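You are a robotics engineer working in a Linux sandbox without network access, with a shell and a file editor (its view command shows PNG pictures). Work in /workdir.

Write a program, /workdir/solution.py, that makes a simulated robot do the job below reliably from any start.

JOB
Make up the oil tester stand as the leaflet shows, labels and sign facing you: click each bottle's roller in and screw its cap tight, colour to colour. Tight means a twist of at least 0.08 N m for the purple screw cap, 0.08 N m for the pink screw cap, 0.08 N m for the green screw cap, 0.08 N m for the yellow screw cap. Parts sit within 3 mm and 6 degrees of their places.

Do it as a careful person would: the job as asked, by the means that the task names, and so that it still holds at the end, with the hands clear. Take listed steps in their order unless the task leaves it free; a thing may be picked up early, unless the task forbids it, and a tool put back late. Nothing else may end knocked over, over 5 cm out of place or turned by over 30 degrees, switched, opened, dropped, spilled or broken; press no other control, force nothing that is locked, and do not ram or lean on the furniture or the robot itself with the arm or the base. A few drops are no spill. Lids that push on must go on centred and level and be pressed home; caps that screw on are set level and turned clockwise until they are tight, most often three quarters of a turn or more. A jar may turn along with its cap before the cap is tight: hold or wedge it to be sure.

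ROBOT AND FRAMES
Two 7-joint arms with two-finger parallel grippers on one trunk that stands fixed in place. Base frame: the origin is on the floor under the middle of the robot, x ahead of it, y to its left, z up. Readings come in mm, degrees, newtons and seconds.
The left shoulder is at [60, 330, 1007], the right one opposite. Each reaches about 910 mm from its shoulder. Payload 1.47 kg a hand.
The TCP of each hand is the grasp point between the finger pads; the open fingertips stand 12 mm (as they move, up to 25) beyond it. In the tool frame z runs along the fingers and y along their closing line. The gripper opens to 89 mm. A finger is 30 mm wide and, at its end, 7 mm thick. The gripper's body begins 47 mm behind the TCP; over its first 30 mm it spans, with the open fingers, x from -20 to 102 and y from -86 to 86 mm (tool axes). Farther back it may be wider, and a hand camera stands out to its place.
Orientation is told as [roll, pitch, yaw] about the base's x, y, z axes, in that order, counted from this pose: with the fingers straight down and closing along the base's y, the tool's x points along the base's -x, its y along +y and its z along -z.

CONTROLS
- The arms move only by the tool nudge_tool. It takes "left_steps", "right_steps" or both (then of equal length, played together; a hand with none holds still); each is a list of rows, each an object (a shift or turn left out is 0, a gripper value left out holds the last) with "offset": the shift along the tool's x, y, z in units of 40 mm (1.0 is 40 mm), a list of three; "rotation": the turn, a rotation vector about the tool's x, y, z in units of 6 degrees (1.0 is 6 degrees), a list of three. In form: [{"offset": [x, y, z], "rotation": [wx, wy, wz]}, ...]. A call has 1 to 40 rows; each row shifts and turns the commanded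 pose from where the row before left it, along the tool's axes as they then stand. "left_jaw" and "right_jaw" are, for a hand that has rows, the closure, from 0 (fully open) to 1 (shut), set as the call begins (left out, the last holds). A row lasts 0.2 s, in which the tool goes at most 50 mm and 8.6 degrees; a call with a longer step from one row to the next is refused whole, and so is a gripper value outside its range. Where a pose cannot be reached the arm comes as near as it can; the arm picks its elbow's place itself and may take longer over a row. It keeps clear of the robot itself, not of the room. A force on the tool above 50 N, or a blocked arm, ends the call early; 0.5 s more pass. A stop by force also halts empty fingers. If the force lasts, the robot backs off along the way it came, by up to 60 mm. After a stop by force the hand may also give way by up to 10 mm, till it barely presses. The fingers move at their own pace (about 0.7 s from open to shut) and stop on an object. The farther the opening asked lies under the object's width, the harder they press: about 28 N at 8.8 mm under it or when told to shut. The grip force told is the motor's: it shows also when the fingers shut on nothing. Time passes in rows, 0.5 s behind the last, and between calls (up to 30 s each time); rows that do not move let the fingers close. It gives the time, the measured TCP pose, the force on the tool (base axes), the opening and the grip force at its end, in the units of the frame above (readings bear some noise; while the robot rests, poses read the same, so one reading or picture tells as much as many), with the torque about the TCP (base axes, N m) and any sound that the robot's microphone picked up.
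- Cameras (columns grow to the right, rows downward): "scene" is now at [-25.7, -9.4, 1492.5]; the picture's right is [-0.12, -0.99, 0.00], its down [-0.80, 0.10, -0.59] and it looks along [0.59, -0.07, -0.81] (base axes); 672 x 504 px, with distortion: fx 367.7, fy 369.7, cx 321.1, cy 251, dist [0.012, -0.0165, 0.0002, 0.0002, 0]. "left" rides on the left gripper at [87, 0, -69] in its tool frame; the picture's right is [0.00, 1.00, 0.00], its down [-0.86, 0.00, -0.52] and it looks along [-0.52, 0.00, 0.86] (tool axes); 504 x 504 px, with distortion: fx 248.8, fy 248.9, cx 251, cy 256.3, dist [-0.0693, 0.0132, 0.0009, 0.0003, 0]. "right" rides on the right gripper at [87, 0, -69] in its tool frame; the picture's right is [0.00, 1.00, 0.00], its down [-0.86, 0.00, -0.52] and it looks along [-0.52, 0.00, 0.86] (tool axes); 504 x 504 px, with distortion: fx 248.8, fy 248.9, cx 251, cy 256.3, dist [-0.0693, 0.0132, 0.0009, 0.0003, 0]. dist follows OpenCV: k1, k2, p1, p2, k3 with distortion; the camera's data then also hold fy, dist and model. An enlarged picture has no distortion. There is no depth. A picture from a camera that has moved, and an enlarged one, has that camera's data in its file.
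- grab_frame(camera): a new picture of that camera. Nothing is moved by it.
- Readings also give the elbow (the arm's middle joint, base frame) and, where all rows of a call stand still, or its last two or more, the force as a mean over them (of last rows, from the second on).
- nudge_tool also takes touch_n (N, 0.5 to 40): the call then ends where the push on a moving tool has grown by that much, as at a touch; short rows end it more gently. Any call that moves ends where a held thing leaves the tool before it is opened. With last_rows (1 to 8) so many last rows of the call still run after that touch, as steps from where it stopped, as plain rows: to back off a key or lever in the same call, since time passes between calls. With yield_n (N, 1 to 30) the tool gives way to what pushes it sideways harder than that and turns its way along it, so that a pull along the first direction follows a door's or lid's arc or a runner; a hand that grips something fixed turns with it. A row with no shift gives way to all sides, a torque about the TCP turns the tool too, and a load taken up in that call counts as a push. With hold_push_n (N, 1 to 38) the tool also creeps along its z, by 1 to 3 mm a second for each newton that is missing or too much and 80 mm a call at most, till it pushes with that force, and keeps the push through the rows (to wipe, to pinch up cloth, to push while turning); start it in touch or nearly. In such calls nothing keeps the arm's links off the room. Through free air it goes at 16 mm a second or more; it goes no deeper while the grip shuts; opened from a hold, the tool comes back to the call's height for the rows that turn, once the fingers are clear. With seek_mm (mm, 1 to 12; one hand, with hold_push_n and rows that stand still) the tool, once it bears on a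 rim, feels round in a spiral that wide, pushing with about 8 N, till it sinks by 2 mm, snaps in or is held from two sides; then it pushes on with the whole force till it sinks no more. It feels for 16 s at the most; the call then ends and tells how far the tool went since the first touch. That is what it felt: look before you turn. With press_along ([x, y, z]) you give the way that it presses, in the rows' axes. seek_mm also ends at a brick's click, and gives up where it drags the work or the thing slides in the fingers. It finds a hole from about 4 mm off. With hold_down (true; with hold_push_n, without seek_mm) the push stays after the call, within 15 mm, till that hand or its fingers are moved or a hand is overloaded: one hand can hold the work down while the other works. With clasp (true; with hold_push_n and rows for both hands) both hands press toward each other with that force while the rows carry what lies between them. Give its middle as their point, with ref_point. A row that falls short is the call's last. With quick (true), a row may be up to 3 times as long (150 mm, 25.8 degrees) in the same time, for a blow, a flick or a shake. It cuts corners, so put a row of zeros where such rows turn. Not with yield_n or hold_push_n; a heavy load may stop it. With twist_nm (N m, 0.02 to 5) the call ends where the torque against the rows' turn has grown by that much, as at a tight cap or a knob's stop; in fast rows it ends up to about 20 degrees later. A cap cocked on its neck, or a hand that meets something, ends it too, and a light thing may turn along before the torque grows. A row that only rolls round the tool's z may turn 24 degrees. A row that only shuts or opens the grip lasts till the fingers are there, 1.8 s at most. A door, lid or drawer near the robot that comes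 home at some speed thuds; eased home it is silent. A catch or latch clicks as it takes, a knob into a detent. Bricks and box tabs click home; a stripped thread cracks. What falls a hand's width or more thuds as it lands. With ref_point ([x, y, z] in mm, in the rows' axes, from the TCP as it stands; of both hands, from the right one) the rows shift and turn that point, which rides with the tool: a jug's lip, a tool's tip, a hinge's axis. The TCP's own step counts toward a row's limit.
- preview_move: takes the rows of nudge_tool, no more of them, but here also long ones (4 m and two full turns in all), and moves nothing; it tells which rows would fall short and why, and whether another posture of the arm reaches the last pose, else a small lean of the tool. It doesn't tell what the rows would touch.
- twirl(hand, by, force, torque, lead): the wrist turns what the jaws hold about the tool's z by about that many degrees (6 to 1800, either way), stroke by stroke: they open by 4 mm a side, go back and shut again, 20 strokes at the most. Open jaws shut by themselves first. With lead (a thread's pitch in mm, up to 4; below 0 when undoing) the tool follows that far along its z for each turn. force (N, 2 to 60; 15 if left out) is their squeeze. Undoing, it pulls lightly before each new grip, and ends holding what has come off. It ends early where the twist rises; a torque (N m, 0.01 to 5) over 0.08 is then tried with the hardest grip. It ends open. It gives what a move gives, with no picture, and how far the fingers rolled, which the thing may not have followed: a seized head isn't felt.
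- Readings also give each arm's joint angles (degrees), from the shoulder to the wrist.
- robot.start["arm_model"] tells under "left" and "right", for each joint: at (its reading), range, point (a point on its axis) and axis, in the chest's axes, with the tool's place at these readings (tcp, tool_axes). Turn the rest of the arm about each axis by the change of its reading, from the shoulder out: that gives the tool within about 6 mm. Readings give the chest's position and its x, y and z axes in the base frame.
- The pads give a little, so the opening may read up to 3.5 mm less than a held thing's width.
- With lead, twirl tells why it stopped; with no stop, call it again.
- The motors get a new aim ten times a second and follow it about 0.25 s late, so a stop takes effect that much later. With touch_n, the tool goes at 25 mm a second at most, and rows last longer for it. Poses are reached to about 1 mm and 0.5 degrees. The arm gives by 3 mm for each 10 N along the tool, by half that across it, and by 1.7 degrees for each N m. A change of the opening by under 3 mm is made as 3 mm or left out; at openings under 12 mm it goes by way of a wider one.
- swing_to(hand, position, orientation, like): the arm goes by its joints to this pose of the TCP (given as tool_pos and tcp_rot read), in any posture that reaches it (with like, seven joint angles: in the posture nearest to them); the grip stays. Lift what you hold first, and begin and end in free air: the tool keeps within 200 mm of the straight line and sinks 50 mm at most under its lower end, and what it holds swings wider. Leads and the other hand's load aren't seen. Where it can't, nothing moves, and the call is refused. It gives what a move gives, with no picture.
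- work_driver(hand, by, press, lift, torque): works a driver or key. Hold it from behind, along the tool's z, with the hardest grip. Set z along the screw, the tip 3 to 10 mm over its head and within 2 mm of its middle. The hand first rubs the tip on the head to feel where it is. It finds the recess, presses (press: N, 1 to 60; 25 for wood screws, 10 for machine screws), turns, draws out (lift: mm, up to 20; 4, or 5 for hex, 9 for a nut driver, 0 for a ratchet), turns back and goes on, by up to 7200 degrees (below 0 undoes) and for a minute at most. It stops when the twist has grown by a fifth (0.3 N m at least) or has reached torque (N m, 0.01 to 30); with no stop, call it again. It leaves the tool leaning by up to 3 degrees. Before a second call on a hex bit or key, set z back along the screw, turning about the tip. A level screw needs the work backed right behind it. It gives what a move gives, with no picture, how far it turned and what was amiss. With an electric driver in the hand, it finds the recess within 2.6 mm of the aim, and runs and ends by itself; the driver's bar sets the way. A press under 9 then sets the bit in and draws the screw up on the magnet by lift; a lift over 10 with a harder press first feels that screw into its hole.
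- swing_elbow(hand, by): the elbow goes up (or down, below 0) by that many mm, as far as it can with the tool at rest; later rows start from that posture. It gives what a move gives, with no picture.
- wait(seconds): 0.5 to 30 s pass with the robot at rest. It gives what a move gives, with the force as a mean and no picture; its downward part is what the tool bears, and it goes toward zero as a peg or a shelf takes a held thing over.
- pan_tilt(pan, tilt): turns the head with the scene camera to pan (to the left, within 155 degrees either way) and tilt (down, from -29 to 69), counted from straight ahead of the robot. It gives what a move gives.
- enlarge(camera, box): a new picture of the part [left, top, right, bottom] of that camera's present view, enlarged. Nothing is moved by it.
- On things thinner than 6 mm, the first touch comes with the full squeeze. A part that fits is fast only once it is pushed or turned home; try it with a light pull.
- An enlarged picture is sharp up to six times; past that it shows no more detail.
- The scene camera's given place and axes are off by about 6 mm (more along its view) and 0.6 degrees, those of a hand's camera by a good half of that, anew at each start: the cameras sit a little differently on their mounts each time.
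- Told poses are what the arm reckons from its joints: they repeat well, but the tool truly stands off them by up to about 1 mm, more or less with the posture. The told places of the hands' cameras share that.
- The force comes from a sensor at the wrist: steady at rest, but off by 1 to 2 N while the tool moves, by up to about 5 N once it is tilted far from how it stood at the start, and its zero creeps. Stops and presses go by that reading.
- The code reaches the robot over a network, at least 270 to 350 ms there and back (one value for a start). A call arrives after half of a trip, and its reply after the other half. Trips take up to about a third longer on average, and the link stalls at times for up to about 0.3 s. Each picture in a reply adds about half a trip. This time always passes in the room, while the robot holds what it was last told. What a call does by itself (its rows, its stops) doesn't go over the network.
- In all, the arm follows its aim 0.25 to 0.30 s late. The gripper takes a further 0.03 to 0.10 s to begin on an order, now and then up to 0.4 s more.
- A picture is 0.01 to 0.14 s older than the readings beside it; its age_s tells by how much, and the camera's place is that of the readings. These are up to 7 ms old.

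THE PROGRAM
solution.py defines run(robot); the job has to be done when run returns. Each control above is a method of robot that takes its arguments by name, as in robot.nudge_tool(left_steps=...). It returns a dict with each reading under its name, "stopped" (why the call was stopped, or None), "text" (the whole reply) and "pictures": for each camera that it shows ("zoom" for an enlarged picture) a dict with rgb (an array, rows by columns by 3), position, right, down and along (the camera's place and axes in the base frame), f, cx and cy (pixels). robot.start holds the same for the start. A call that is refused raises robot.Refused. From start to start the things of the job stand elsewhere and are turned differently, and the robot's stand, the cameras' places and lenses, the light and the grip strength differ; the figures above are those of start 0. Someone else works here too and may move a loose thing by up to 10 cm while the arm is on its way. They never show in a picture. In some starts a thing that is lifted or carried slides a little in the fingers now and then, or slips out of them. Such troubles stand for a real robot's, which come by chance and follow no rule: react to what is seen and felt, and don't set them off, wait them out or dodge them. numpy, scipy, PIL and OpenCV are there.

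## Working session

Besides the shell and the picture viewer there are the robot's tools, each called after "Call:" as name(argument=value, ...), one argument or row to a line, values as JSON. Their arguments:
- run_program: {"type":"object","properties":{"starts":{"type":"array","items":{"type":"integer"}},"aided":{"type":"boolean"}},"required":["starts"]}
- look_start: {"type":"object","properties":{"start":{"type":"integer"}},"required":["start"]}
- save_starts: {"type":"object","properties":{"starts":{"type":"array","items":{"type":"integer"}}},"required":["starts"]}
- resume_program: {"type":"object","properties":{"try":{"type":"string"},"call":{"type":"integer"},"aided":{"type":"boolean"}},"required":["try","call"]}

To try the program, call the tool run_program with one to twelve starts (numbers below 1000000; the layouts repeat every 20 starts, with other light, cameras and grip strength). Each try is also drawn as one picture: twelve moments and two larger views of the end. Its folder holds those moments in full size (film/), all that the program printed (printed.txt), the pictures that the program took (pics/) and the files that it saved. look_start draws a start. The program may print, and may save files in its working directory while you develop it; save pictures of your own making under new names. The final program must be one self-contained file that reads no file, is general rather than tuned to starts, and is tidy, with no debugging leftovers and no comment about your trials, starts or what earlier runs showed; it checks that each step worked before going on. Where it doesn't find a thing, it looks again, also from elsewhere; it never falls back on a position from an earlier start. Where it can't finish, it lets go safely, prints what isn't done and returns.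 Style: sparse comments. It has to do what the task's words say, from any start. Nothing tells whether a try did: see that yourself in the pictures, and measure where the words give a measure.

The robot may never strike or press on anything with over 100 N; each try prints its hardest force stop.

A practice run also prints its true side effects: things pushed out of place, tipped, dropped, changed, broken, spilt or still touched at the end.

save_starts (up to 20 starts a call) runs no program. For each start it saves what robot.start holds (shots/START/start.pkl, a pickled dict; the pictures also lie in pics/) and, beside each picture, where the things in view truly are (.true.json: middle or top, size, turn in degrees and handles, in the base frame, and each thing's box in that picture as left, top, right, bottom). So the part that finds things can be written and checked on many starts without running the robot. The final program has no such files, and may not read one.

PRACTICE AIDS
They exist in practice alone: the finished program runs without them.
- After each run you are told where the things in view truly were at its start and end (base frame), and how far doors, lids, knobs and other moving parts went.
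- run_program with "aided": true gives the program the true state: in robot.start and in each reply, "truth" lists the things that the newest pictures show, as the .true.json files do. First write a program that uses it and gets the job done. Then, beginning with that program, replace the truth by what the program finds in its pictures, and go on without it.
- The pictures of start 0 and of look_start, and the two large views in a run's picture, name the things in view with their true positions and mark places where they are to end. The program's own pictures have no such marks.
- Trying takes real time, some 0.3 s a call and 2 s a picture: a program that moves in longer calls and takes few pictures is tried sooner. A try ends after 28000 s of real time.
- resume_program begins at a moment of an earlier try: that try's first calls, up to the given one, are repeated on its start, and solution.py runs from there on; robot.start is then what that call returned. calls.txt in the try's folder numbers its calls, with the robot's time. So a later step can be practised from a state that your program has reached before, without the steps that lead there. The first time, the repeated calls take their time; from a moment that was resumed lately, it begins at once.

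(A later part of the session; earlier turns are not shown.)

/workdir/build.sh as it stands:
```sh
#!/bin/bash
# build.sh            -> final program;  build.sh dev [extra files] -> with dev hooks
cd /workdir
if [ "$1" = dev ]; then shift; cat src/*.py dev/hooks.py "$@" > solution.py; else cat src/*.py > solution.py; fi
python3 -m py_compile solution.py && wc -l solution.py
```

```bash
cd /workdir && ./build.sh && sed -n 315,412p src/6_job.py
```

```text
1574 solution.py
                    yield Plan(arm, grip.height, grip.ref, grip.opening, (yaw, tilt), (end, tilt), spot, cost)

    def plans_for_fallen(self, part, pose):
        """Stand a lying or leaning part up; failing that, lay it where and how that can be done."""
        kind, top, slope = part.kind, bearing(pose.R[:, 2]), elevation(pose.R[:, 2])
        across = np.ptp(pose(kind.outline) @ heading(top + 90))

        def ref(tilt, bank, opening):
            tilt, bank = np.radians(np.abs([tilt, bank]))
            deepest = kind.width / 2 - 2.5 - 15 * np.sin(tilt) - (opening / 2 + 3) * np.sin(bank)
            return 0, 0, fingertip(kind.width) - deepest / np.cos(tilt) / np.cos(bank)

        for arm, (flip, sense) in product(self.arms, ((0, 1), (180, -1))):
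            yaw, inward = wrap(top + flip), -90 * arm.side
            for spot, cost in self.free_spots(part, arm) if abs(yaw) < 125 else ():
                cost += abs(yaw) / 3 + self.crossing(arm, pose)
                for tilt in range(-30, 46, 15) if slope > 30 or abs(wrap(top - inward)) < 40 else ():
                    end, opening = tilt + sense * (90 - slope), across + 16
                    if 0 < end < 65:
                        yield Plan(arm, RAISING_GRIPS[kind], ref(tilt * (slope < 15), 0, opening), opening, (yaw, tilt),
                                   (inward, end), spot, cost + abs(tilt) + end)
                foot = spot + kind.width / 2 * UP - kind.middle * heading(inward)
                for (rank, height), tilt, bank, extra in product(enumerate(LYING_GRIPS[kind]), (10, 25, 35, -8, 48),
                                                                 (0, -11, 11, -21, 21), (16, 8)):
                    end, opening = tilt - sense * slope, across + extra
                    effort = 300 + 10 * rank + abs(tilt - 10) + 3 * abs(bank) - 3 * extra
                    if -20 < end < 55:
                        yield Plan(arm, height, ref(max(tilt, end, key=abs), bank, opening), opening, (yaw, tilt, bank),
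                                   (wrap(inward + flip), end), foot, cost + effort)

    # ------------------------------------------------------------ carrying

    def take(self, part, plan):
        """Look at the part from close by and grip it; gives the plan as fitted to what was seen."""
        arm, guess = plan.arm, self.loose[part]
        self.misses[part] += 1
        middle = guess(part.kind.middle * UP)
        if is_upright(guess):
            self.use(arm, plan.ref)
            self.travel(arm, arm.under_camera(np.r_[middle[:2], self.board + 141], plan.pick), plan.pick, width=70)
            pose = pinpoint(arm.look(middle, 50), part, guess)
        else:
            pose = pinpoint(self.look_down(arm, np.r_[middle[:2], self.board + 255]), part, guess)
            self.use(arm, plan.ref)
        if not pose:
            raise Setback("it has moved")
        plan = replace(plan, pick=(plan.pick[0] + spin_of(pose.R @ guess.R.T)[2], *plan.pick[1:]))
        point = pose(plan.height * UP)
        over = raised(point + 25 * UP, pose(part.kind.body)[:, 2].max() + 20)
        arm.move((raised(over, arm.point[2] - 20 * is_upright(pose)), plan.pick), (over, None), width=plan.opening)
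        arm.settle(over)
        if is_upright(pose):
            if arm.lower(over[2] - point[2], 5, 6):
                raise Setback("the fingers met something")
            arm.settle(point)
            self.close_on(arm, part, pose, plan.tools(pose)[0])
        else:
            # How low a fallen part lies is felt rather than seen.
            if arm.lower(over[2] - point[2] + 5, 3, 5):
                if arm.reached[2] > point[2] + 11:
                    raise Setback("the fingers met something")
                arm.push((arm.point + 2.5 * UP, None), rest=1)
            self.close_on(arm, part, pose, arm.tool)
        self.misses[part] = 0
        return plan

    def close_on(self, arm, part, pose, tool):
        arm.set_width(0)
        widest = part.kind.width * (1 if is_upright(pose) else 1.35) + 3.5
        if not max(1.0, part.kind.width - 4) < arm.width < widest:
            raise Setback("the grip missed")
        self.carried, self.held, self.origin = part, tool.inverse() @ pose, pose

    def aim(self, arm, goal):
        """The ref point and angles that bring the carried part to this pose."""
        tool = goal @ self.held.inverse()
        return tool(arm.ref), angles_of(tool.R)

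    def check_hold(self, arm, part):
        """Follow a standing part that has slid in the fingers; true if it has."""
        view = arm.look(arm.reached, 35)
        view.eye = arm.mount @ arm.correction
        before, seen = self.held, follow_slide(view, part, self.held, arm.ref, -UP @ arm.tool.R)
        if not seen:
            raise Setback("it doesn't sit right in the fingers")
        self.held = seen
        return norm(seen.p - before.p) > 3

    def let_go(self, arm, opening):
        arm.set_width(opening)
        self.held = None

    def set_down(self, arm, part, goal, opening):
        """Lower the carried part by touch to about this pose and leave it there."""
        point, angles = self.aim(arm, goal)
        self.travel(arm, point + 24 * UP, angles, part, step=25)
        arm.settle(point + 24 * UP)
        arm.lower(45, 3, 3)
```

```bash
cd /workdir && for r in 046_start80 046_start86 046_start84; do echo == $r; ls runs/$r | head -20; grep -v "^$" runs/$r/log.txt | cut -c1-170 | head -120; done
```

```text
== 046_start80
001__sight_stand.pkl
002__calibrate.pkl
003__calibrate.pkl
004__calibrate.pkl
005__calibrate.pkl
006__measure_stand.pkl
007__survey.pkl
008__survey.pkl
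009__calibrate.pkl
010__calibrate.pkl
011__calibrate.pkl
012__calibrate.pkl
013__measure_stand.pkl
014__survey.pkl
015__survey.pkl
016_purple-bottle_survey.pkl
017_purple-bottle_survey.pkl
018_purple-bottle_find_label.pkl
019_purple-bottle_take.pkl
020_purple-bottle_check_hold.pkl
  calibrate c13 p5 True P[-0.7  0.5  4.2] yaw-0.3 axis[-0.   0.2 57.3]
  survey c21 p8  {'grB': [733, 220, 749], 'yeB': [736, 295, 749], 'siS': [810, 254, 751], 'piC': [666, 220, 749], 'grC': [666, 290, 749], 'puR': [603, 225, 753], 'yeR': [
  calibrate c30 p12 True P[-2.2  1.5 -5.9] yaw-0.2 axis[-0.   0.  57.3]
  survey c38 p15  {'grB': [733, 220, 749], 'yeB': [736, 295, 749], 'siS': [810, 254, 751], 'piC': [666, 220, 749], 'grC': [666, 290, 749], 'puR': [603, 225, 753], 'yeR': 
== purple bottle t 73.4 stand P[736.3   9.9 778.2] yaw-0.0 axis[ 0.   0.  57.3]
  survey c44 p17  {'grB': [733, 220, 749], 'yeB': [736, 295, 749], 'siS': [810, 254, 751], 'piC': [666, 220, 749], 'grC': [666, 290, 749], 'puR': [603, 225, 753], 'yeR': 
  label_mark c46 p18 1.0 
  find_label c46 p18 P[ 731.6 -200.9  748.2] yaw15.0 axis[ 0.   0.  57.3] 
  locate c46 p18 P[ 731.6 -200.9  748.2] yaw15.0 axis[ 0.   0.  57.3] 
  choose c46 p18 plan right h48 pick[15. 31.] place[-0. 31.] spot[718.4 124.8 758.2] open40 
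  pinpoint c48 p19 P[ 731.3 -200.5  748.2] yaw14.0 axis[ 0.  -0.  57.3] 
  follow_slide c60 p20 P[-24.4   0.1  53.4] yaw-0.0 axis[ 29.5   0.  -49.1] exp P[-24.7  -0.   53.1] yaw-0.0 axis[ 29.5   0.  -49.1]
  sight_place c61 p21 [718.6 124.8 758.2] 
   c66 t138 r [712.5, 125.6, 833.3] [0.2, 31.3, -179.8] F [-0.1, -0.5, 0.5] w 26.0 stopped in row 8 (right hand): the force on the tool changed by as muc 
  follow_slide c68 p22 P[-24.4   0.1  53.3] yaw-0.0 axis[ 29.5   0.  -49.1] exp P[-24.4   0.1  53.4] yaw-0.0 axis[ 29.5   0.  -49.1]
   c73 t151 r [712.4, 125.5, 831.9] [0.2, 31.2, -179.8] F [0.1, -0.5, -0.4] w 26.0 stopped in row 6 (right hand): the force on the tool changed by as muc 
  follow_slide c75 p23 P[-24.4   0.1  53.3] yaw-0.0 axis[ 29.5   0.  -49.1] exp P[-24.4   0.1  53.3] yaw-0.0 axis[ 29.5   0.  -49.1]
   c80 t163 r [713.3, 124.3, 833.6] [0.2, 31.1, -179.8] F [-0.9, -0.1, 0.2] w 26.0 stopped in row 5 (right hand): the force on the tool changed by as muc 
  follow_slide c82 p24 P[-24.2   0.1  53.4] yaw-0.0 axis[ 29.5   0.  -49.1] exp P[-24.4   0.1  53.3] yaw-0.0 axis[ 29.5   0.  -49.1]
   c87 t176 r [712.2, 125.4, 832.3] [0.2, 31.5, -179.8] F [-0.1, -0.6, -0.8] w 26.0 stopped in row 7 (right hand): the force on the tool changed by as muc 
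  follow_slide c89 p25 P[-24.4   0.1  53.4] yaw-0.0 axis[ 29.5   0.  -49.1] exp P[-24.2   0.1  53.4] yaw-0.0 axis[ 29.5   0.  -49.1]
   c94 t188 r [712.5, 125.4, 832.1] [0.1, 31.1, -179.9] F [0.4, -0.7, -0.9] w 26.0 stopped in row 6 (right hand): the force on the tool changed by as muc 
  follow_slide c96 p26 P[-24.2   0.1  53.5] yaw-0.0 axis[ 29.5   0.  -49.1] exp P[-24.4   0.1  53.4] yaw-0.0 axis[ 29.5   0.  -49.1]
   c100 t200 r [711.4, 124.4, 816.6] [0.0, 31.3, -179.9] F [1.3, 0.5, 1.6] w 26.0 stopped in row 12 (right hand): the force on the tool changed by as mu 
  seat c100 p26 None rest [-0.1 -0.5  0.1]
  pinpoint c104 p27 P[717.9 124.2 758.2] yaw0.3 axis[ 0.  -0.  57.3] 
  label_mark c106 p28 0.9964572 
  find_label c106 p28 P[717.9 124.2 758.2] yaw0.3 axis[ 0.  -0.  57.3] 
  inspect c106 p28 P[717.9 124.2 758.2] yaw0.3 axis[ 0.  -0.  57.3] 
  fit c106 p28 None 
== pink bottle t 209.9 stand P[736.3   9.8 778.2] yaw-0.0 axis[ 0.   0.  57.3]
  survey c112 p30  {'grB': [733, 220, 749], 'yeB': [736, 295, 749], 'siS': [810, 254, 751], 'piC': [666, 220, 749], 'grC': [666, 290, 749], 'puR': [603, 225, 753], 'yeR':
  label_mark c114 p31 1.0 
  find_label c114 p31 P[ 733.6 -274.9  748.2] yaw-19.0 axis[ 0.   0.  57.3] 
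  locate c114 p31 P[ 733.6 -274.9  748.2] yaw-19.0 axis[ 0.   0.  57.3] 
  choose c114 p31 plan right h48 pick[-19.  31.] place[-0.2 31. ] spot[718.7  66.8 758.2] open40 
  pinpoint c116 p32 P[ 734.2 -274.7  748.2] yaw-22.1 axis[ 0.   0.  57.3] 
  SABOTAGE pink bottle 15 20 [677.6  67.  872.7]
  fit SETBACK DROP
== pink bottle t 263.4 stand P[736.6   9.8 778.2] yaw-0.2 axis[ 0.   0.  57.3]
  survey c134 p34  {'grB': [733, 220, 749], 'yeB': [736, 295, 749], 'siS': [810, 254, 751], 'piC': [666, 220, 749], 'grC': [666, 290, 749], 'puR': [603, 225, 753], 'yeR':
  survey c140 p36  {'grB': [733, 220, 749], 'yeB': [736, 295, 749], 'siS': [810, 254, 751], 'piC': [666, 220, 749], 'grC': [666, 290, 749], 'puR': [603, 225, 752], 'yeR':
  locate c140 p36 P[700.4  34.1 805.1] yaw-179.6 axis[  3.9  56.3 -10. ] 
  choose c140 p36 plan left h40 pick[-94.  10.   0.] place[90.  0.] spot[626.8 136.3 761.2] open49.66719356831936 
  pinpoint c142 p37 P[698.1  33.3 805.1] yaw-179.6 axis[  3.9  56.3 -10. ] 
   c150 t321 l [627.3, 96.0, 787.0] [0.0, 0.0, -90.1] F [0.1, -0.6, 0.6] w 26.0 stopped in row 7 (left hand): the force on the tool changed by as much 
  rearrange c152 p37 None 
  fit SETBACK there is no room to grip it or set it in
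== pink bottle t 331.8 stand P[737.8   9.5 778.2] yaw0.0 axis[ 0.   0.  57.3]
  survey c159 p39  {'grB': [733, 220, 749], 'yeB': [736, 295, 749], 'siS': [811, 255, 750], 'piC': [666, 220, 749], 'grC': [666, 290, 749], 'puR': [603, 225, 752], 'yeR':
  locate c159 p39 P[633.1 133.  761. ] yaw0.0 axis[ -4.  -57.2   0. ] 
  choose c159 p39 plan left h45 pick[-94. -30.] place[-90.  60.] spot[626.8 100.3 748.2] open41.5 
  pinpoint c161 p40 P[629.8 134.6 761. ] yaw0.0 axis[ -1.  -57.3   0. ] 
   c172 t375 l [626.8, 118.1, 805.8] [-0.1, 59.9, 89.6] F [0.1, -0.5, 0.7] w 26.0 stopped in row 10 (left hand): the force on the tool changed by as muc 
  rearrange c174 p40 None 
  fit SETBACK there is no room to grip it or set it in
== pink bottle t 388.4 stand P[737.9   9.3 778.2] yaw0.0 axis[ 0.   0.  57.3]
  survey c181 p42  {'grB': [733, 220, 749], 'yeB': [736, 295, 749], 'siS': [811, 255, 750], 'piC': [666, 220, 749], 'grC': [666, 290, 749], 'puR': [603, 225, 752], 'yeR':
  label_mark c183 p43 -1.0 
  label_mark c185 p44 -1.0 
  label_mark c187 p45 -1.0 
  find_label c187 p45 P[626.7 101.6 748.5] yaw-177.9 axis[ 0.2  0.1 57.3] 
  locate c187 p45 P[626.7 101.6 748.5] yaw-177.9 axis[ 0.2  0.1 57.3] 
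  choose c187 p45 None 
  choose c187 p45 plan left h48 pick[-87.9  15. ] place[90. 15.] spot[626.8 100.3 748.2] open40 
  pinpoint c189 p46 P[625.4 102.5 748.5] yaw179.4 axis[ 0.3  0.1 57.3] 
   c202 t446 l [627.1, 97.1, 808.4] [-0.1, 14.9, -90.4] F [-0.2, -0.1, 0.0] w 26.0 stopped in row 10 (left hand): the force on the tool changed by as muc 
  rearrange c204 p46 None 
  fit SETBACK there is no room to grip it or set it in
== pink bottle t 456.8 stand P[737.9   9.4 778.2] yaw-0.0 axis[ 0.   0.  57.3]
  survey c211 p48  {'grB': [733, 220, 749], 'yeB': [736, 295, 749], 'siS': [811, 255, 750], 'piC': [666, 220, 749], 'grC': [666, 290, 749], 'puR': [603, 225, 752], 'yeR':
  label_mark c213 p49 0.99421716 
  find_label c213 p49 P[628.6 100.1 748.2] yaw-0.0 axis[ 0.   0.  57.3] 
  locate c213 p49 P[628.6 100.1 748.2] yaw-0.0 axis[ 0.   0.  57.3] 
  choose c213 p49 plan left h48 pick[ 0. 31.] place[ 0. 31.] spot[720.1  66.1 758.2] open40 
  pinpoint c215 p50 P[627.1 100.6 748.2] yaw-0.4 axis[ 0.   0.  57.3] 
  follow_slide c225 p51 P[-25.  -0.  53.] yaw0.0 axis[ 29.5  -0.  -49.1] exp P[-24.7   0.   53.1] yaw0.0 axis[ 29.5  -0.  -49.1]
  sight_place c226 p52 [719.3  66.7 758.2] 
   c231 t508 l [713.8, 66.6, 817.0] [-0.1, 31.0, 179.9] F [-0.4, -0.3, 0.6] w 26.0 stopped in row 15 (left hand): the force on the tool changed by as muc 
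  seat c231 p52 None rest [0.3 0.  0.5]
  pinpoint c235 p53 P[719.7  66.4 758.2] yaw0.2 axis[-0.   0.  57.3] 
  label_mark c237 p54 0.99564964 
  find_label c237 p54 P[719.7  66.4 758.2] yaw0.2 axis[-0.   0.  57.3] 
  inspect c237 p54 P[719.7  66.4 758.2] yaw0.2 axis[-0.   0.  57.3] 
  fit c237 p54 None 
== green bottle t 517.9 stand P[738.1   9.1 778.2] yaw0.0 axis[ 0.   0.  57.3]
  survey c243 p56  {'grB': [734, 219, 748], 'yeB': [736, 295, 749], 'siS': [811, 255, 750], 'piC': [666, 220, 749], 'grC': [666, 290, 749], 'puR': [603, 225, 752], 'yeR':
  label_mark c245 p57 1.0 
  find_label c245 p57 P[733.6 219.1 748.2] yaw-7.0 axis[ 0.   0.  57.3] 
  locate c245 p57 P[733.6 219.1 748.2] yaw-7.0 axis[ 0.   0.  57.3] 
  choose c245 p57 plan left h48 pick[-7. 31.] place[ 0.1 31. ] spot[720.1   8.4 758.2] open40 
  pinpoint c247 p58 P[732.2 219.5 748.2] yaw-9.0 axis[ 0.  -0.  57.3] 
  SABOTAGE green bottle 12 20 [687.3  31.8 927.9]
  fit SETBACK DROP
== green bottle t 566.0 stand P[738.1   9.4 778.2] yaw0.1 axis[ 0.   0.  57.3]
  survey c263 p60  {'grB': [667, 52, 761, 'L'], 'yeB': [736, 295, 749], 'siS': [811, 255, 750], 'piC': [666, 220, 749], 'grC': [666, 290, 749], 'puR': [603, 225, 752], 'y
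  locate c263 p60 P[666.8  52.3 761. ] yaw-146.0 axis[-32.   47.5   0. ] 
  choose c263 p60 plan left h40 pick[-56.  25.   0.] place[90. 25.] spot[626.8 136.3 761.2] open41.499999999999886 
  pinpoint c265 p61 P[669.1  54.3 761. ] yaw-144.4 axis[-33.4  46.6   0. ] 
   c270 t592 l [641.1, 94.6, 776.9] [0.2, 24.7, 125.8] F [-0.4, -0.6, 1.0] w 41.2 stopped in row 14 (left hand): the force on the tool changed by as muc 
   c276 t609 l [626.7, 88.4, 779.0] [-0.2, 25.0, -89.6] F [0.3, -0.3, 0.1] w 26.0 stopped in row 10 (left hand): the force on the tool changed by as muc 
  rearrange c278 p61 None 
  fit SETBACK there is no room to grip it or set it in
== green bottle t 619.9 stand P[737.8   9.4 778.2] yaw-0.1 axis[ 0.   0.  57.3]
  survey c285 p63  {'grB': [633, 136, 761, 'L'], 'yeB': [736, 295, 749], 'siS': [811, 255, 750], 'piC': [666, 220, 749], 'grC': [666, 290, 749], 'puR': [603, 225, 752], '
  locate c285 p63 P[633.4 135.9 761. ] yaw62.7 axis[ -6. -57.   0.] 
  choose c285 p63 plan left h45 pick[-96. -30.] place[-90.  60.] spot[626.8 100.3 748.2] open41.500000000000114 
  pinpoint c287 p64 P[628.8 136.8 761. ] yaw68.7 axis[ -0.  -57.3   0. ] 
   c292 t648 l [629.1, 80.8, 777.1] [0.0, -29.8, 90.1] F [0.0, -0.4, 1.2] w 41.5 stopped in row 14 (left hand): the force on the tool changed by as muc 
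   c299 t663 l [627.4, 119.5, 805.3] [-0.2, 60.2, 90.0] F [0.1, -0.9, 0.3] w 26.0 stopped in row 9 (left hand): the force on the tool changed by as much 
  rearrange c301 p64 None 
  fit SETBACK there is no room to grip it or set it in
== green bottle t 676.6 stand P[738.    9.2 778.2] yaw-0.0 axis[ 0.   0.  57.3]
  survey c308 p66  {'grB': [628, 102, 748], 'yeB': [736, 294, 749], 'siS': [811, 255, 750], 'piC': [666, 220, 749], 'grC': [666, 290, 749], 'puR': [603, 225, 752], 'yeR':
  label_mark c310 p67 -0.99783367 
  label_mark c312 p68 -1.0 
  label_mark c314 p69 1.0 
  find_label c314 p69 P[627.8 101.5 747.8] yaw91.9 axis[-0.1 -0.2 57.3] 
  locate c314 p69 P[627.8 101.5 747.8] yaw91.9 axis[-0.1 -0.2 57.3] 
  choose c314 p69 plan left h48 pick[91.9 31. ] place[-0. 31.] spot[720.    8.3 758.2] open40 
== 046_start86
001__sight_stand.pkl
002__calibrate.pkl
003__calibrate.pkl
004__calibrate.pkl
005__calibrate.pkl
006__measure_stand.pkl
007__survey.pkl
008__survey.pkl
009__calibrate.pkl
010__calibrate.pkl
011__calibrate.pkl
012__calibrate.pkl
013__measure_stand.pkl
014__survey.pkl
015__survey.pkl
016_purple-bottle_survey.pkl
017_purple-bottle_survey.pkl
018_purple-bottle_find_label.pkl
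019_purple-bottle_take.pkl
020_purple-bottle_survey.pkl
  calibrate c13 p5 True P[2.  4.3 1.8] yaw-0.1 axis[-0.1  0.1 57.3]
  survey c21 p8  {'grB': [732, 220, 748], 'yeB': [735, 294, 748], 'siS': [810, 255, 750], 'piC': [665, 220, 748], 'grC': [665, 290, 748], 'puR': [602, 225, 752], 'yeR': [
  calibrate c30 p12 True P[-0.7  2.9  0.7] yaw0.1 axis[ 0.2 -0.1 57.3]
  survey c38 p15  {'grB': [732, 220, 748], 'yeB': [735, 294, 748], 'siS': [810, 255, 750], 'piC': [665, 220, 748], 'grC': [665, 290, 748], 'puR': [602, 225, 752], 'yeR': 
== purple bottle t 71.2 stand P[735.6  10.1 777.5] yaw-0.1 axis[ 0.  -0.  57.3]
  survey c44 p17  {'grB': [732, 220, 748], 'yeB': [735, 294, 748], 'siS': [810, 255, 750], 'piC': [665, 220, 748], 'grC': [665, 290, 748], 'puR': [602, 225, 752], 'yeR': 
  label_mark c46 p18 1.0 
  find_label c46 p18 P[ 730.9 -200.9  747.5] yaw15.0 axis[ 0.   0.  57.3] 
  locate c46 p18 P[ 730.9 -200.9  747.5] yaw15.0 axis[ 0.   0.  57.3] 
  choose c46 p18 plan right h48 pick[15. 31.] place[-0.1 31. ] spot[718.  124.9 757.5] open40 
  pinpoint c48 p19 P[ 730.8 -200.9  747.5] yaw14.0 axis[-0.   0.  57.3] 
  SABOTAGE purple bottle 17 21 [677.8 126.1 873.3]
  fit SETBACK DROP
== purple bottle t 126.2 stand P[735.8   9.9 777.5] yaw-0.1 axis[ 0.  -0.  57.3]
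  survey c63 p21  {'grB': [732, 220, 748], 'yeB': [735, 294, 748], 'siS': [810, 255, 750], 'piC': [665, 220, 748], 'grC': [665, 290, 748], 'puR': [602, 225, 752], 'yeR': 
  survey c69 p23  {'grB': [732, 220, 747], 'yeB': [735, 295, 747], 'siS': [810, 255, 750], 'piC': [665, 220, 747], 'grC': [665, 290, 747], 'puR': [602, 225, 751], 'yeR': 
  survey c77 p26  {'grB': [732, 220, 747], 'yeB': [735, 295, 747], 'siS': [810, 255, 750], 'piC': [665, 220, 747], 'grC': [665, 290, 747], 'puR': [602, 225, 751], 'yeR': 
  label_mark c79 p27 1.0 
  find_label c79 p27 P[688.4 102.3 777.5] yaw4.0 axis[ 0.   0.  57.3] 
  locate c79 p27 P[688.4 102.3 777.5] yaw4.0 axis[ 0.   0.  57.3] 
  choose c79 p27 plan left h48 pick[ 4. 31.] place[-0.1 31. ] spot[717.4 125.2 757.5] open40 
  pinpoint c83 p28 P[688.6 102.  777.5] yaw2.9 axis[ 0.   0.  57.3] 
  follow_slide c95 p29 P[-24.9  -0.   53. ] yaw0.0 axis[ 29.5  -0.  -49.1] exp P[-24.7   0.   53.1] yaw0.0 axis[ 29.5  -0.  -49.1]
  sight_place c96 p30 [718.6 125.1 757.5] 
   c101 t225 l [712.4, 124.4, 815.4] [0.1, 30.9, -179.9] F [-0.6, 0.6, 2.0] w 26.0 stopped in row 15 (left hand): the force on the tool changed by as muc 
  seat c101 p30 None rest [-0.4 -0.7 -0.4]
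  pinpoint c105 p31 P[718.5 124.4 757.5] yaw0.4 axis[-0.   0.  57.3] 
  label_mark c107 p32 1.0 
  find_label c107 p32 P[718.5 124.4 757.5] yaw0.4 axis[-0.   0.  57.3] 
  inspect c107 p32 P[718.5 124.4 757.5] yaw0.4 axis[-0.   0.  57.3] 
  fit c107 p32 None 
== pink bottle t 234.8 stand P[735.3  10.2 777.5] yaw-0.1 axis[ 0.  -0.  57.3]
  survey c113 p34  {'grB': [732, 220, 747], 'yeB': [735, 295, 747], 'siS': [810, 255, 750], 'piC': [665, 220, 747], 'grC': [665, 290, 747], 'puR': [602, 225, 751], 'yeR':
  label_mark c115 p35 1.0 
  find_label c115 p35 P[ 732.9 -274.9  747.5] yaw-19.0 axis[ 0.   0.  57.3] 
  locate c115 p35 P[ 732.9 -274.9  747.5] yaw-19.0 axis[ 0.   0.  57.3] 
  choose c115 p35 plan right h48 pick[-19.  31.] place[-0.1 31. ] spot[717.9  67.  757.5] open40 
  pinpoint c117 p36 P[ 734.3 -274.6  747.5] yaw-22.0 axis[-0.   0.  57.3] 
  follow_slide c129 p37 P[-25.3  -0.   77.6] yaw-0.0 axis[ 13.2   0.  -55.8] exp P[-24.7   0.   53.1] yaw-0.0 axis[ 29.5  -0.  -49.1]
  sight_place c130 p38 [718.   66.5 757.5] 
< truncated lines 203-226 >
... locate c183 p49 P[731.9 220.1 747.5] yaw-6.0 axis[ 0.   0.  57.3] 
  choose c183 p49 plan left h48 pick[-6. 31.] place[-0. 31.] spot[719.6   8.6 757.5] open40 
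  pinpoint c185 p50 P[731.7 220.  747.5] yaw-8.9 axis[ 0.  -0.  57.3] 
  SABOTAGE green bottle 12 20 [684.9  32.2 927.1]
  fit SETBACK DROP
== green bottle t 419.6 stand P[737.6   9.6 777.5] yaw-0.0 axis[ 0.  -0.  57.3]
  survey c204 p52  {'grB': [629, 99, 760, 'L'], 'yeB': [735, 294, 747], 'siS': [810, 255, 750], 'piC': [665, 220, 747], 'grC': [665, 290, 747], 'puR': [602, 225, 751], 'y
  locate c204 p52 P[628.9  98.9 760.2] yaw180.0 axis[28.7 49.6  0. ] 
  choose c204 p52 plan left h30 pick[60. 10.  0.] place[-90.  10.] spot[625.9 136.2 760.5] open41.49999999999994 
  pinpoint c206 p53 P[629.6  98.5 760.2] yaw-178.6 axis[27.4 50.3  0. ] 
   c216 t460 l [626.4, 108.9, 775.7] [-0.1, 10.1, 89.7] F [-0.8, 0.8, 0.5] w 26.0 stopped in row 10 (left hand): the force on the tool changed by as muc 
  rearrange c218 p53 None 
  fit SETBACK there is no room to grip it or set it in
== green bottle t 471.6 stand P[737.5   9.5 777.5] yaw0.1 axis[ 0.  -0.  57.3]
  survey c225 p55  {'grB': [627, 140, 768, 'L'], 'yeB': [735, 295, 747], 'siS': [810, 255, 750], 'piC': [665, 220, 747], 'grC': [665, 290, 747], 'puR': [602, 225, 751], '
  locate c225 p55 P[626.6 139.9 768. ] yaw-141.4 axis[  2. -57.  -6.] 
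  choose c225 p55 plan left h40 pick[-88.  10.   0.] place[-90.  16.] spot[625.9 136.2 760.5] open44.80074982739177 
  pinpoint c227 p56 P[627.  138.4 768. ] yaw-144.4 axis[ -1. -57.  -6.] 
   c237 t509 l [626.0, 100.7, 780.4] [-0.2, 16.1, 90.3] F [-1.4, 0.4, 0.7] w 26.0 stopped in row 9 (left hand): the force on the tool changed by as much 
  rearrange c239 p56 None 
  fit SETBACK there is no room to grip it or set it in
== green bottle t 520.5 stand P[737.5   9.8 777.5] yaw-0.0 axis[ 0.  -0.  57.3]
  survey c246 p58  {'grB': [627, 137, 766, 'L'], 'yeB': [735, 295, 747], 'siS': [810, 255, 750], 'piC': [665, 220, 747], 'grC': [665, 290, 747], 'puR': [602, 225, 751], '
  locate c246 p58 P[626.7 136.6 765.6] yaw-179.9 axis[  1.5 -57.3   0.2] 
  choose c246 p58 plan left h45 pick[-88.5 -30. ] place[-90.   59.8] spot[625.9 100.2 747.5] open44.744194717509345 
  pinpoint c248 p59 P[630.1 134.3 765.6] yaw177.1 axis[ -1.5 -57.3   0.2] 
   c259 t563 l [626.0, 119.4, 804.1] [-0.1, 59.7, 90.0] F [-2.4, -0.5, 1.9] w 26.0 stopped in row 10 (left hand): the force on the tool changed by as muc 
  rearrange c261 p59 None 
  fit SETBACK there is no room to grip it or set it in
== green bottle t 576.6 stand P[737.4   9.9 777.5] yaw0.0 axis[ 0.  -0.  57.3]
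  survey c268 p61  {'grB': [626, 102, 748], 'yeB': [735, 295, 747], 'siS': [810, 255, 750], 'piC': [665, 220, 747], 'grC': [665, 290, 747], 'puR': [602, 225, 751], 'yeR':
  label_mark c270 p62 1.0 
  find_label c270 p62 P[626.5 102.2 747.6] yaw1.9 axis[-0.2 -0.2 57.3] 
  locate c270 p62 P[626.5 102.2 747.6] yaw1.9 axis[-0.2 -0.2 57.3] 
  choose c270 p62 plan left h48 pick[ 1.9 31. ] place[-0. 31.] spot[719.5   8.3 757.5] open40 
  pinpoint c272 p63 P[626.  101.9 747.6] yaw-0.5 axis[-0.2 -0.2 57.3] 
  follow_slide c284 p64 P[-24.6  -0.2  53.2] yaw0.0 axis[ 29.3   0.2 -49.2] exp P[-24.6  -0.1  53.2] yaw0.0 axis[ 29.3   0.2 -49.2]
  sight_place c285 p65 [718.7   8.8 757.5] 
   c290 t629 l [712.3, 8.2, 815.5] [-0.1, 31.2, -179.8] F [-1.0, 1.1, 0.9] w 26.0 stopped in row 15 (left hand): the force on the tool changed by as muc 
  seat c290 p65 None rest [ 0.1 -0.2 -0.2]
  pinpoint c294 p66 P[719.3   8.5 757.5] yaw0.2 axis[-0.2 -0.2 57.3] 
  label_mark c296 p67 0.99929893 
  find_label c296 p67 P[719.3   8.5 757.5] yaw0.2 axis[-0.2 -0.2 57.3] 
  inspect c296 p67 P[719.3   8.5 757.5] yaw0.2 axis[-0.2 -0.2 57.3] 
  fit c296 p67 None 
== yellow bottle t 638.4 stand P[737.5   9.3 777.5] yaw-0.0 axis[ 0.  -0.  57.3]
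  survey c302 p69  {'yeB': [735, 295, 747], 'siS': [810, 255, 750], 'piC': [665, 220, 747], 'grC': [665, 290, 747], 'puR': [602, 225, 751], 'yeR': [602, 280, 751], 'hoH':
  label_mark c304 p70 0.88469285 
  find_label c304 p70 P[734.9 295.1 747.5] yaw28.0 axis[ 0.   0.  57.3] 
  locate c304 p70 P[734.9 295.1 747.5] yaw28.0 axis[ 0.   0.  57.3] 
  choose c304 p70 plan left h48 pick[28. 31.] place[-0.1 31. ] spot[719.5 -49.6 757.5] open40 
  pinpoint c306 p71 P[735.2 294.7 747.5] yaw27.2 axis[ 0.   0.  57.3] 
  SABOTAGE yellow bottle 16 25 [687.1   0.1 927.2]
  fit SETBACK DROP
== yellow bottle t 689.7 stand P[737.6   9.4 777.5] yaw-0.1 axis[ 0.  -0.  57.3]
  survey c325 p73  {'yeB': [664, 58, 768, 'L'], 'siS': [810, 255, 750], 'piC': [665, 220, 747], 'grC': [665, 290, 747], 'puR': [602, 225, 751], 'yeR': [602, 280, 751], 'h
  locate c325 p73 P[664.5  57.9 767.9] yaw154.5 axis[-23.2 -52.2  -4. ] 
== 046_start84
001__sight_stand.pkl
002__calibrate.pkl
003__calibrate.pkl
004__calibrate.pkl
005__calibrate.pkl
006__measure_stand.pkl
007__survey.pkl
008__survey.pkl
009__calibrate.pkl
010__calibrate.pkl
011__calibrate.pkl
012__calibrate.pkl
013__measure_stand.pkl
014__survey.pkl
015__survey.pkl
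016_purple-bottle_survey.pkl
017_purple-bottle_survey.pkl
018_purple-bottle_find_label.pkl
019_purple-bottle_take.pkl
020_purple-bottle_survey.pkl
  calibrate c13 p5 True P[1.3 1.6 2.5] yaw0.4 axis[ 0.3  0.  57.3]
  survey c21 p8  {'grB': [733, 221, 749], 'yeB': [736, 296, 749], 'siS': [810, 256, 751], 'piC': [665, 221, 749], 'grC': [665, 291, 749], 'puR': [602, 226, 753], 'yeR': [
  calibrate c30 p12 True P[-1.7  1.3 -1.1] yaw0.2 axis[ 0.1 -0.1 57.3]
  survey c38 p15  {'grB': [733, 221, 749], 'yeB': [736, 296, 749], 'siS': [810, 256, 751], 'piC': [665, 221, 749], 'grC': [665, 291, 749], 'puR': [602, 226, 753], 'yeR': 
== purple bottle t 72.5 stand P[737.6  10.5 779. ] yaw0.0 axis[ 0.   0.  57.3]
  survey c44 p17  {'grB': [733, 221, 749], 'yeB': [736, 296, 749], 'siS': [810, 256, 751], 'piC': [665, 221, 749], 'grC': [665, 291, 749], 'puR': [602, 226, 753], 'yeR': 
  label_mark c46 p18 1.0 
  find_label c46 p18 P[ 733.7 -200.7  749. ] yaw15.0 axis[ 0.   0.  57.3] 
  locate c46 p18 P[ 733.7 -200.7  749. ] yaw15.0 axis[ 0.   0.  57.3] 
  choose c46 p18 plan right h48 pick[15. 31.] place[-0.1 31. ] spot[719.8 125.3 759. ] open40 
  pinpoint c48 p19 P[ 732.  -200.1  749. ] yaw14.1 axis[-0.  -0.  57.3] 
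  SABOTAGE purple bottle 11 20 [692.2  32.9 873.5]
  fit SETBACK DROP
== purple bottle t 130.6 stand P[737.7  10.3 779. ] yaw-0.1 axis[ 0.   0.  57.3]
  survey c67 p21  {'grB': [733, 221, 749], 'yeB': [736, 296, 749], 'siS': [810, 256, 751], 'piC': [665, 221, 749], 'grC': [665, 291, 749], 'puR': [602, 226, 753], 'yeR': 
  survey c73 p23  {'grB': [733, 220, 749], 'yeB': [736, 295, 749], 'siS': [810, 256, 751], 'piC': [666, 220, 749], 'grC': [666, 290, 749], 'puR': [603, 225, 753], 'yeR': 
  locate c73 p23 P[704.3  -2.1 791.7] yaw6.0 axis[-6. 57.  0.] 
  choose c73 p23 plan left h40 pick[-84.  10.   0.] place[90. 10.] spot[627.6 136.3 762. ] open41.5 
  pinpoint c75 p24 P[702.1  -2.8 791.7] yaw6.0 axis[-6. 57.  0.] 
   c84 t189 l [627.1, 93.9, 776.0] [0.2, 9.9, -90.3] F [-0.2, -0.2, 0.3] w 26.1 stopped in row 11 (left hand): the force on the tool changed by as muc 
  rearrange c86 p24 None 
  fit SETBACK there is no room to grip it or set it in
== purple bottle t 200.1 stand P[737.5  10.8 779. ] yaw0.1 axis[ 0.   0.  57.3]
  survey c93 p26  {'grB': [733, 220, 749], 'yeB': [736, 295, 749], 'siS': [810, 256, 751], 'piC': [666, 220, 749], 'grC': [666, 290, 749], 'puR': [603, 225, 753], 'yeR': 
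  locate c93 p26 P[634.2 137.2 761.7] yaw0.0 axis[ -4.  -57.2   0. ] 
  choose c93 p26 plan left h45 pick[-94. -30.] place[-90.  60.] spot[627.6 100.3 749. ] open41.5 
  pinpoint c95 p27 P[630.7 138.1 761.7] yaw0.0 axis[ -1.  -57.3   0. ] 
   c106 t243 l [628.0, 119.3, 804.3] [-0.2, 59.9, 89.9] F [2.6, -0.4, -1.6] w 26.1 stopped in row 10 (left hand): the force on the tool changed by as muc 
  rearrange c108 p27 None 
  fit SETBACK there is no room to grip it or set it in
== purple bottle t 256.8 stand P[737.8  10.7 779. ] yaw0.1 axis[ 0.   0.  57.3]
  survey c115 p29  {'grB': [733, 220, 749], 'yeB': [736, 295, 749], 'siS': [810, 256, 751], 'piC': [666, 220, 749], 'grC': [666, 290, 749], 'puR': [603, 225, 753], 'yeR':
  label_mark c117 p30 -0.9831945 
  label_mark c119 p31 -1.0 
  label_mark c121 p32 -0.9958507 
  find_label c121 p32 P[629.7 103.3 749. ] yaw-179.0 axis[ 0.   0.  57.3] 
  locate c121 p32 P[629.7 103.3 749. ] yaw-179.0 axis[ 0.   0.  57.3] 
  choose c121 p32 None 
  choose c121 p32 plan left h48 pick[-89.  15.] place[90. 15.] spot[627.6 100.3 749. ] open40 
  pinpoint c123 p33 P[628.1 103.7 749. ] yaw179.7 axis[ 0.   0.  57.3] 
   c135 t314 l [627.6, 97.6, 808.7] [-0.2, 14.7, -90.0] F [-0.4, -0.2, 0.4] w 26.1 stopped in row 10 (left hand): the force on the tool changed by as muc 
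  rearrange c137 p33 None 
  fit SETBACK there is no room to grip it or set it in
== purple bottle t 324.4 stand P[737.7  10.7 779. ] yaw0.1 axis[ 0.   0.  57.3]
  survey c144 p35  {'grB': [733, 220, 749], 'yeB': [736, 295, 749], 'siS': [810, 256, 751], 'piC': [666, 220, 749], 'grC': [665, 290, 749], 'puR': [603, 225, 753], 'yeR':
  label_mark c146 p36 1.0 
  find_label c146 p36 P[628.7 101.3 749. ] yaw1.0 axis[ 0.   0.  57.3] 
  locate c146 p36 P[628.7 101.3 749. ] yaw1.0 axis[ 0.   0.  57.3] 
  choose c146 p36 plan left h48 pick[ 1. 31.] place[ 0.1 31. ] spot[719.5 125.7 759. ] open40 
  pinpoint c148 p37 P[627.4 100.9 749. ] yaw0.0 axis[ 0.   0.  57.3] 
  follow_slide c157 p38 P[-25.1   0.   52.9] yaw-0.0 axis[ 29.5  -0.  -49.1] exp P[-24.7   0.   53.1] yaw-0.0 axis[ 29.5  -0.  -49.1]
  sight_place c158 p39 [719.4 125.2 759. ] 
   c163 t375 l [713.4, 125.6, 817.4] [0.3, 31.4, 180.0] F [1.4, 0.0, 0.4] w 26.1 stopped in row 15 (left hand): the force on the tool changed by as muc 
  seat c163 p39 None rest [0.1 0.1 0.2]
  pinpoint c167 p40 P[719.1 125.6 759. ] yaw0.4 axis[-0.   0.  57.3] 
  label_mark c169 p41 0.99892426 
  find_label c169 p41 P[719.1 125.6 759. ] yaw0.4 axis[-0.   0.  57.3] 
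  inspect c169 p41 P[719.1 125.6 759. ] yaw0.4 axis[-0.   0.  57.3] 
  fit c169 p41 None 
== pink bottle t 385.3 stand P[737.7  10.7 779. ] yaw0.1 axis[ 0.   0.  57.3]
  survey c175 p43  {'grB': [733, 220, 749], 'yeB': [736, 295, 749], 'siS': [810, 256, 751], 'piC': [666, 220, 749], 'grC': [665, 290, 749], 'puR': [603, 225, 753], 'yeR':
  label_mark c177 p44 1.0 
  find_label c177 p44 P[ 735.7 -274.7  749. ] yaw-18.0 axis[ 0.   0.  57.3] 
  locate c177 p44 P[ 735.7 -274.7  749. ] yaw-18.0 axis[ 0.   0.  57.3] 
  choose c177 p44 plan right h48 pick[-18.  31.] place[ 0. 31.] spot[720.   67.6 759. ] open40 
  pinpoint c179 p45 P[ 735.2 -275.   749. ] yaw-22.1 axis[ 0.   0.  57.3] 
  SABOTAGE pink bottle 16 20 [680.2  67.3 872.8]
  fit SETBACK DROP
== pink bottle t 438.2 stand P[738.   10.6 779. ] yaw0.0 axis[ 0.   0.  57.3]
  survey c198 p47  {'grB': [733, 220, 749], 'yeB': [736, 295, 749], 'siS': [810, 256, 751], 'piC': [666, 220, 749], 'grC': [665, 290, 749], 'puR': [603, 225, 753], 'yeR':
  survey c204 p49  {'grB': [732, 220, 749], 'yeB': [735, 295, 749], 'siS': [810, 256, 751], 'piC': [666, 220, 749], 'grC': [665, 290, 749], 'puR': [603, 225, 753], 'yeR':
  label_mark c206 p50 1.0 
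  find_label c206 p50 P[689.6  45.4 779. ] yaw-9.0 axis[ 0.   0.  57.3] 
  locate c206 p50 P[689.6  45.4 779. ] yaw-9.0 axis[ 0.   0.  57.3] 
  choose c206 p50 plan left h48 pick[-9. 31.] place[ 0. 31.] spot[719.6  67.4 759. ] open40 
  pinpoint c208 p51 P[689.7  44.2 779. ] yaw-5.4 axis[-0.  -0.  57.3] 
  follow_slide c220 p52 P[-24.7  -0.   53.1] yaw-0.0 axis[ 29.5   0.  -49.1] exp P[-24.7  -0.   53.1] yaw-0.0 axis[ 29.5   0.  -49.1]
  sight_place c221 p53 [719.6  67.4 759. ] 
   c226 t504 l [713.1, 67.8, 832.6] [0.1, 31.3, 179.9] F [1.4, -0.2, -0.4] w 26.1 stopped in row 8 (left hand): the force on the tool changed by as much 
  follow_slide c228 p54 P[-24.7  -0.   53.2] yaw-0.0 axis[ 29.5   0.  -49.1] exp P[-24.7  -0.   53.1] yaw-0.0 axis[ 29.5   0.  -49.1]
   c233 t517 l [713.3, 67.7, 817.1] [0.1, 31.3, 179.9] F [1.0, -0.1, 0.9] w 26.1 stopped in row 12 (left hand): the force on the tool changed by as muc 
  seat c233 p54 None rest [ 0.3  0.3 -0.1]
  pinpoint c237 p55 P[719.8  67.3 759. ] yaw-0.1 axis[-0.  -0.  57.3] 
  label_mark c239 p56 1.0 
  find_label c239 p56 P[719.8  67.3 759. ] yaw-0.1 axis[-0.  -0.  57.3] 
  inspect c239 p56 P[719.8  67.3 759. ] yaw-0.1 axis[-0.  -0.  57.3] 
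  fit c239 p56 None 
== green bottle t 527.0 stand P[737.6  10.5 779. ] yaw0.0 axis[ 0.   0.  57.3]
  survey c245 p58  {'grB': [733, 220, 749], 'yeB': [736, 295, 749], 'siS': [810, 256, 751], 'piC': [666, 220, 749], 'grC': [666, 290, 749], 'puR': [603, 225, 753], 'yeR':
  label_mark c247 p59 1.0 
  find_label c247 p59 P[732.7 220.3 749. ] yaw-7.0 axis[ 0.   0.  57.3] 
  locate c247 p59 P[732.7 220.3 749. ] yaw-7.0 axis[ 0.   0.  57.3] 
  choose c247 p59 plan left h48 pick[-7. 31.] place[ 0. 31.] spot[719.7   9.2 759. ] open40 
  pinpoint c249 p60 P[732.  220.4 749. ] yaw-9.0 axis[-0.   0.  57.3] 
   c260 t570 l [679.8, 9.4, 885.6] [-0.1, 30.7, 180.0] F [1.5, 0.1, 0.3] w 35.9  thud
  SABOTAGE green bottle 16 20 [679.8   9.4 885.6]
  fit SETBACK DROP
== green bottle t 576.4 stand P[737.7  10.2 779. ] yaw0.0 axis[ 0.   0.  57.3]
  survey c267 p62  {'grB': [704, -19, 792, 'L'], 'yeB': [736, 295, 749], 'siS': [810, 256, 751], 'piC': [666, 220, 749], 'grC': [666, 290, 749], 'puR': [603, 225, 753], '
  locate c267 p62 P[704.3 -18.9 791.7] yaw-157.3 axis[-22.9  47.   23.3] 
  choose c267 p62 plan left h40 pick[-64.  10.   0.] place[90. 34.] spot[627.6 136.3 762. ] open44.80074982739177 
  pinpoint c269 p63 None 
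  rearrange SETBACK it has moved
  fit SETBACK it has moved
== green bottle t 598.1 stand P[737.9  10.7 779. ] yaw-0.0 axis[ 0.   0.  57.3]
  survey c276 p65  {'grB': [695, 29, 790, 'L'], 'yeB': [736, 295, 749], 'siS': [810, 256, 751], 'piC': [666, 220, 749], 'grC': [666, 290, 749], 'puR': [603, 225, 753], 'y
  locate c276 p65 P[695.3  29.1 790.3] yaw83.0 axis[-19.8 -40.6  35.3] 
  choose c276 p65 plan left h45 pick[-116.    0.] place[-90.  52.] spot[627.6 100.3 749. ] open46.2445119345648 
  pinpoint c280 p66 None 
  rearrange SETBACK it has moved
  fit SETBACK it has moved
== green bottle t 623.1 stand P[737.8  10.6 779. ] yaw-0.0 axis[ 0.   0.  57.3]
  survey c287 p68  {'grB': [704, 40, 760, 'L'], 'yeB': [736, 295, 749], 'siS': [810, 256, 751], 'piC': [666, 220, 749], 'grC': [666, 290, 749], 'puR': [603, 225, 753], 'y
  locate c287 p68 P[704.   39.6 759.6] yaw86.4 axis[-18.1 -37.   39.8] 
  choose c287 p68 plan left h45 pick[-116.    0.] place[-90.  46.] spot[627.6 100.3 749. ] open47.54092581976067 
  pinpoint c291 p69 None 
  rearrange SETBACK it has moved
  fit SETBACK it has moved
== green bottle t 647.9 stand P[738.1  10.4 779. ] yaw0.1 axis[ 0.   0.  57.3]
  survey c298 p71  {'grB': [704, 40, 760, 'L'], 'yeB': [736, 295, 749], 'siS': [810, 256, 751], 'piC': [666, 220, 749], 'grC': [666, 290, 749], 'puR': [603, 225, 753], 'y
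```

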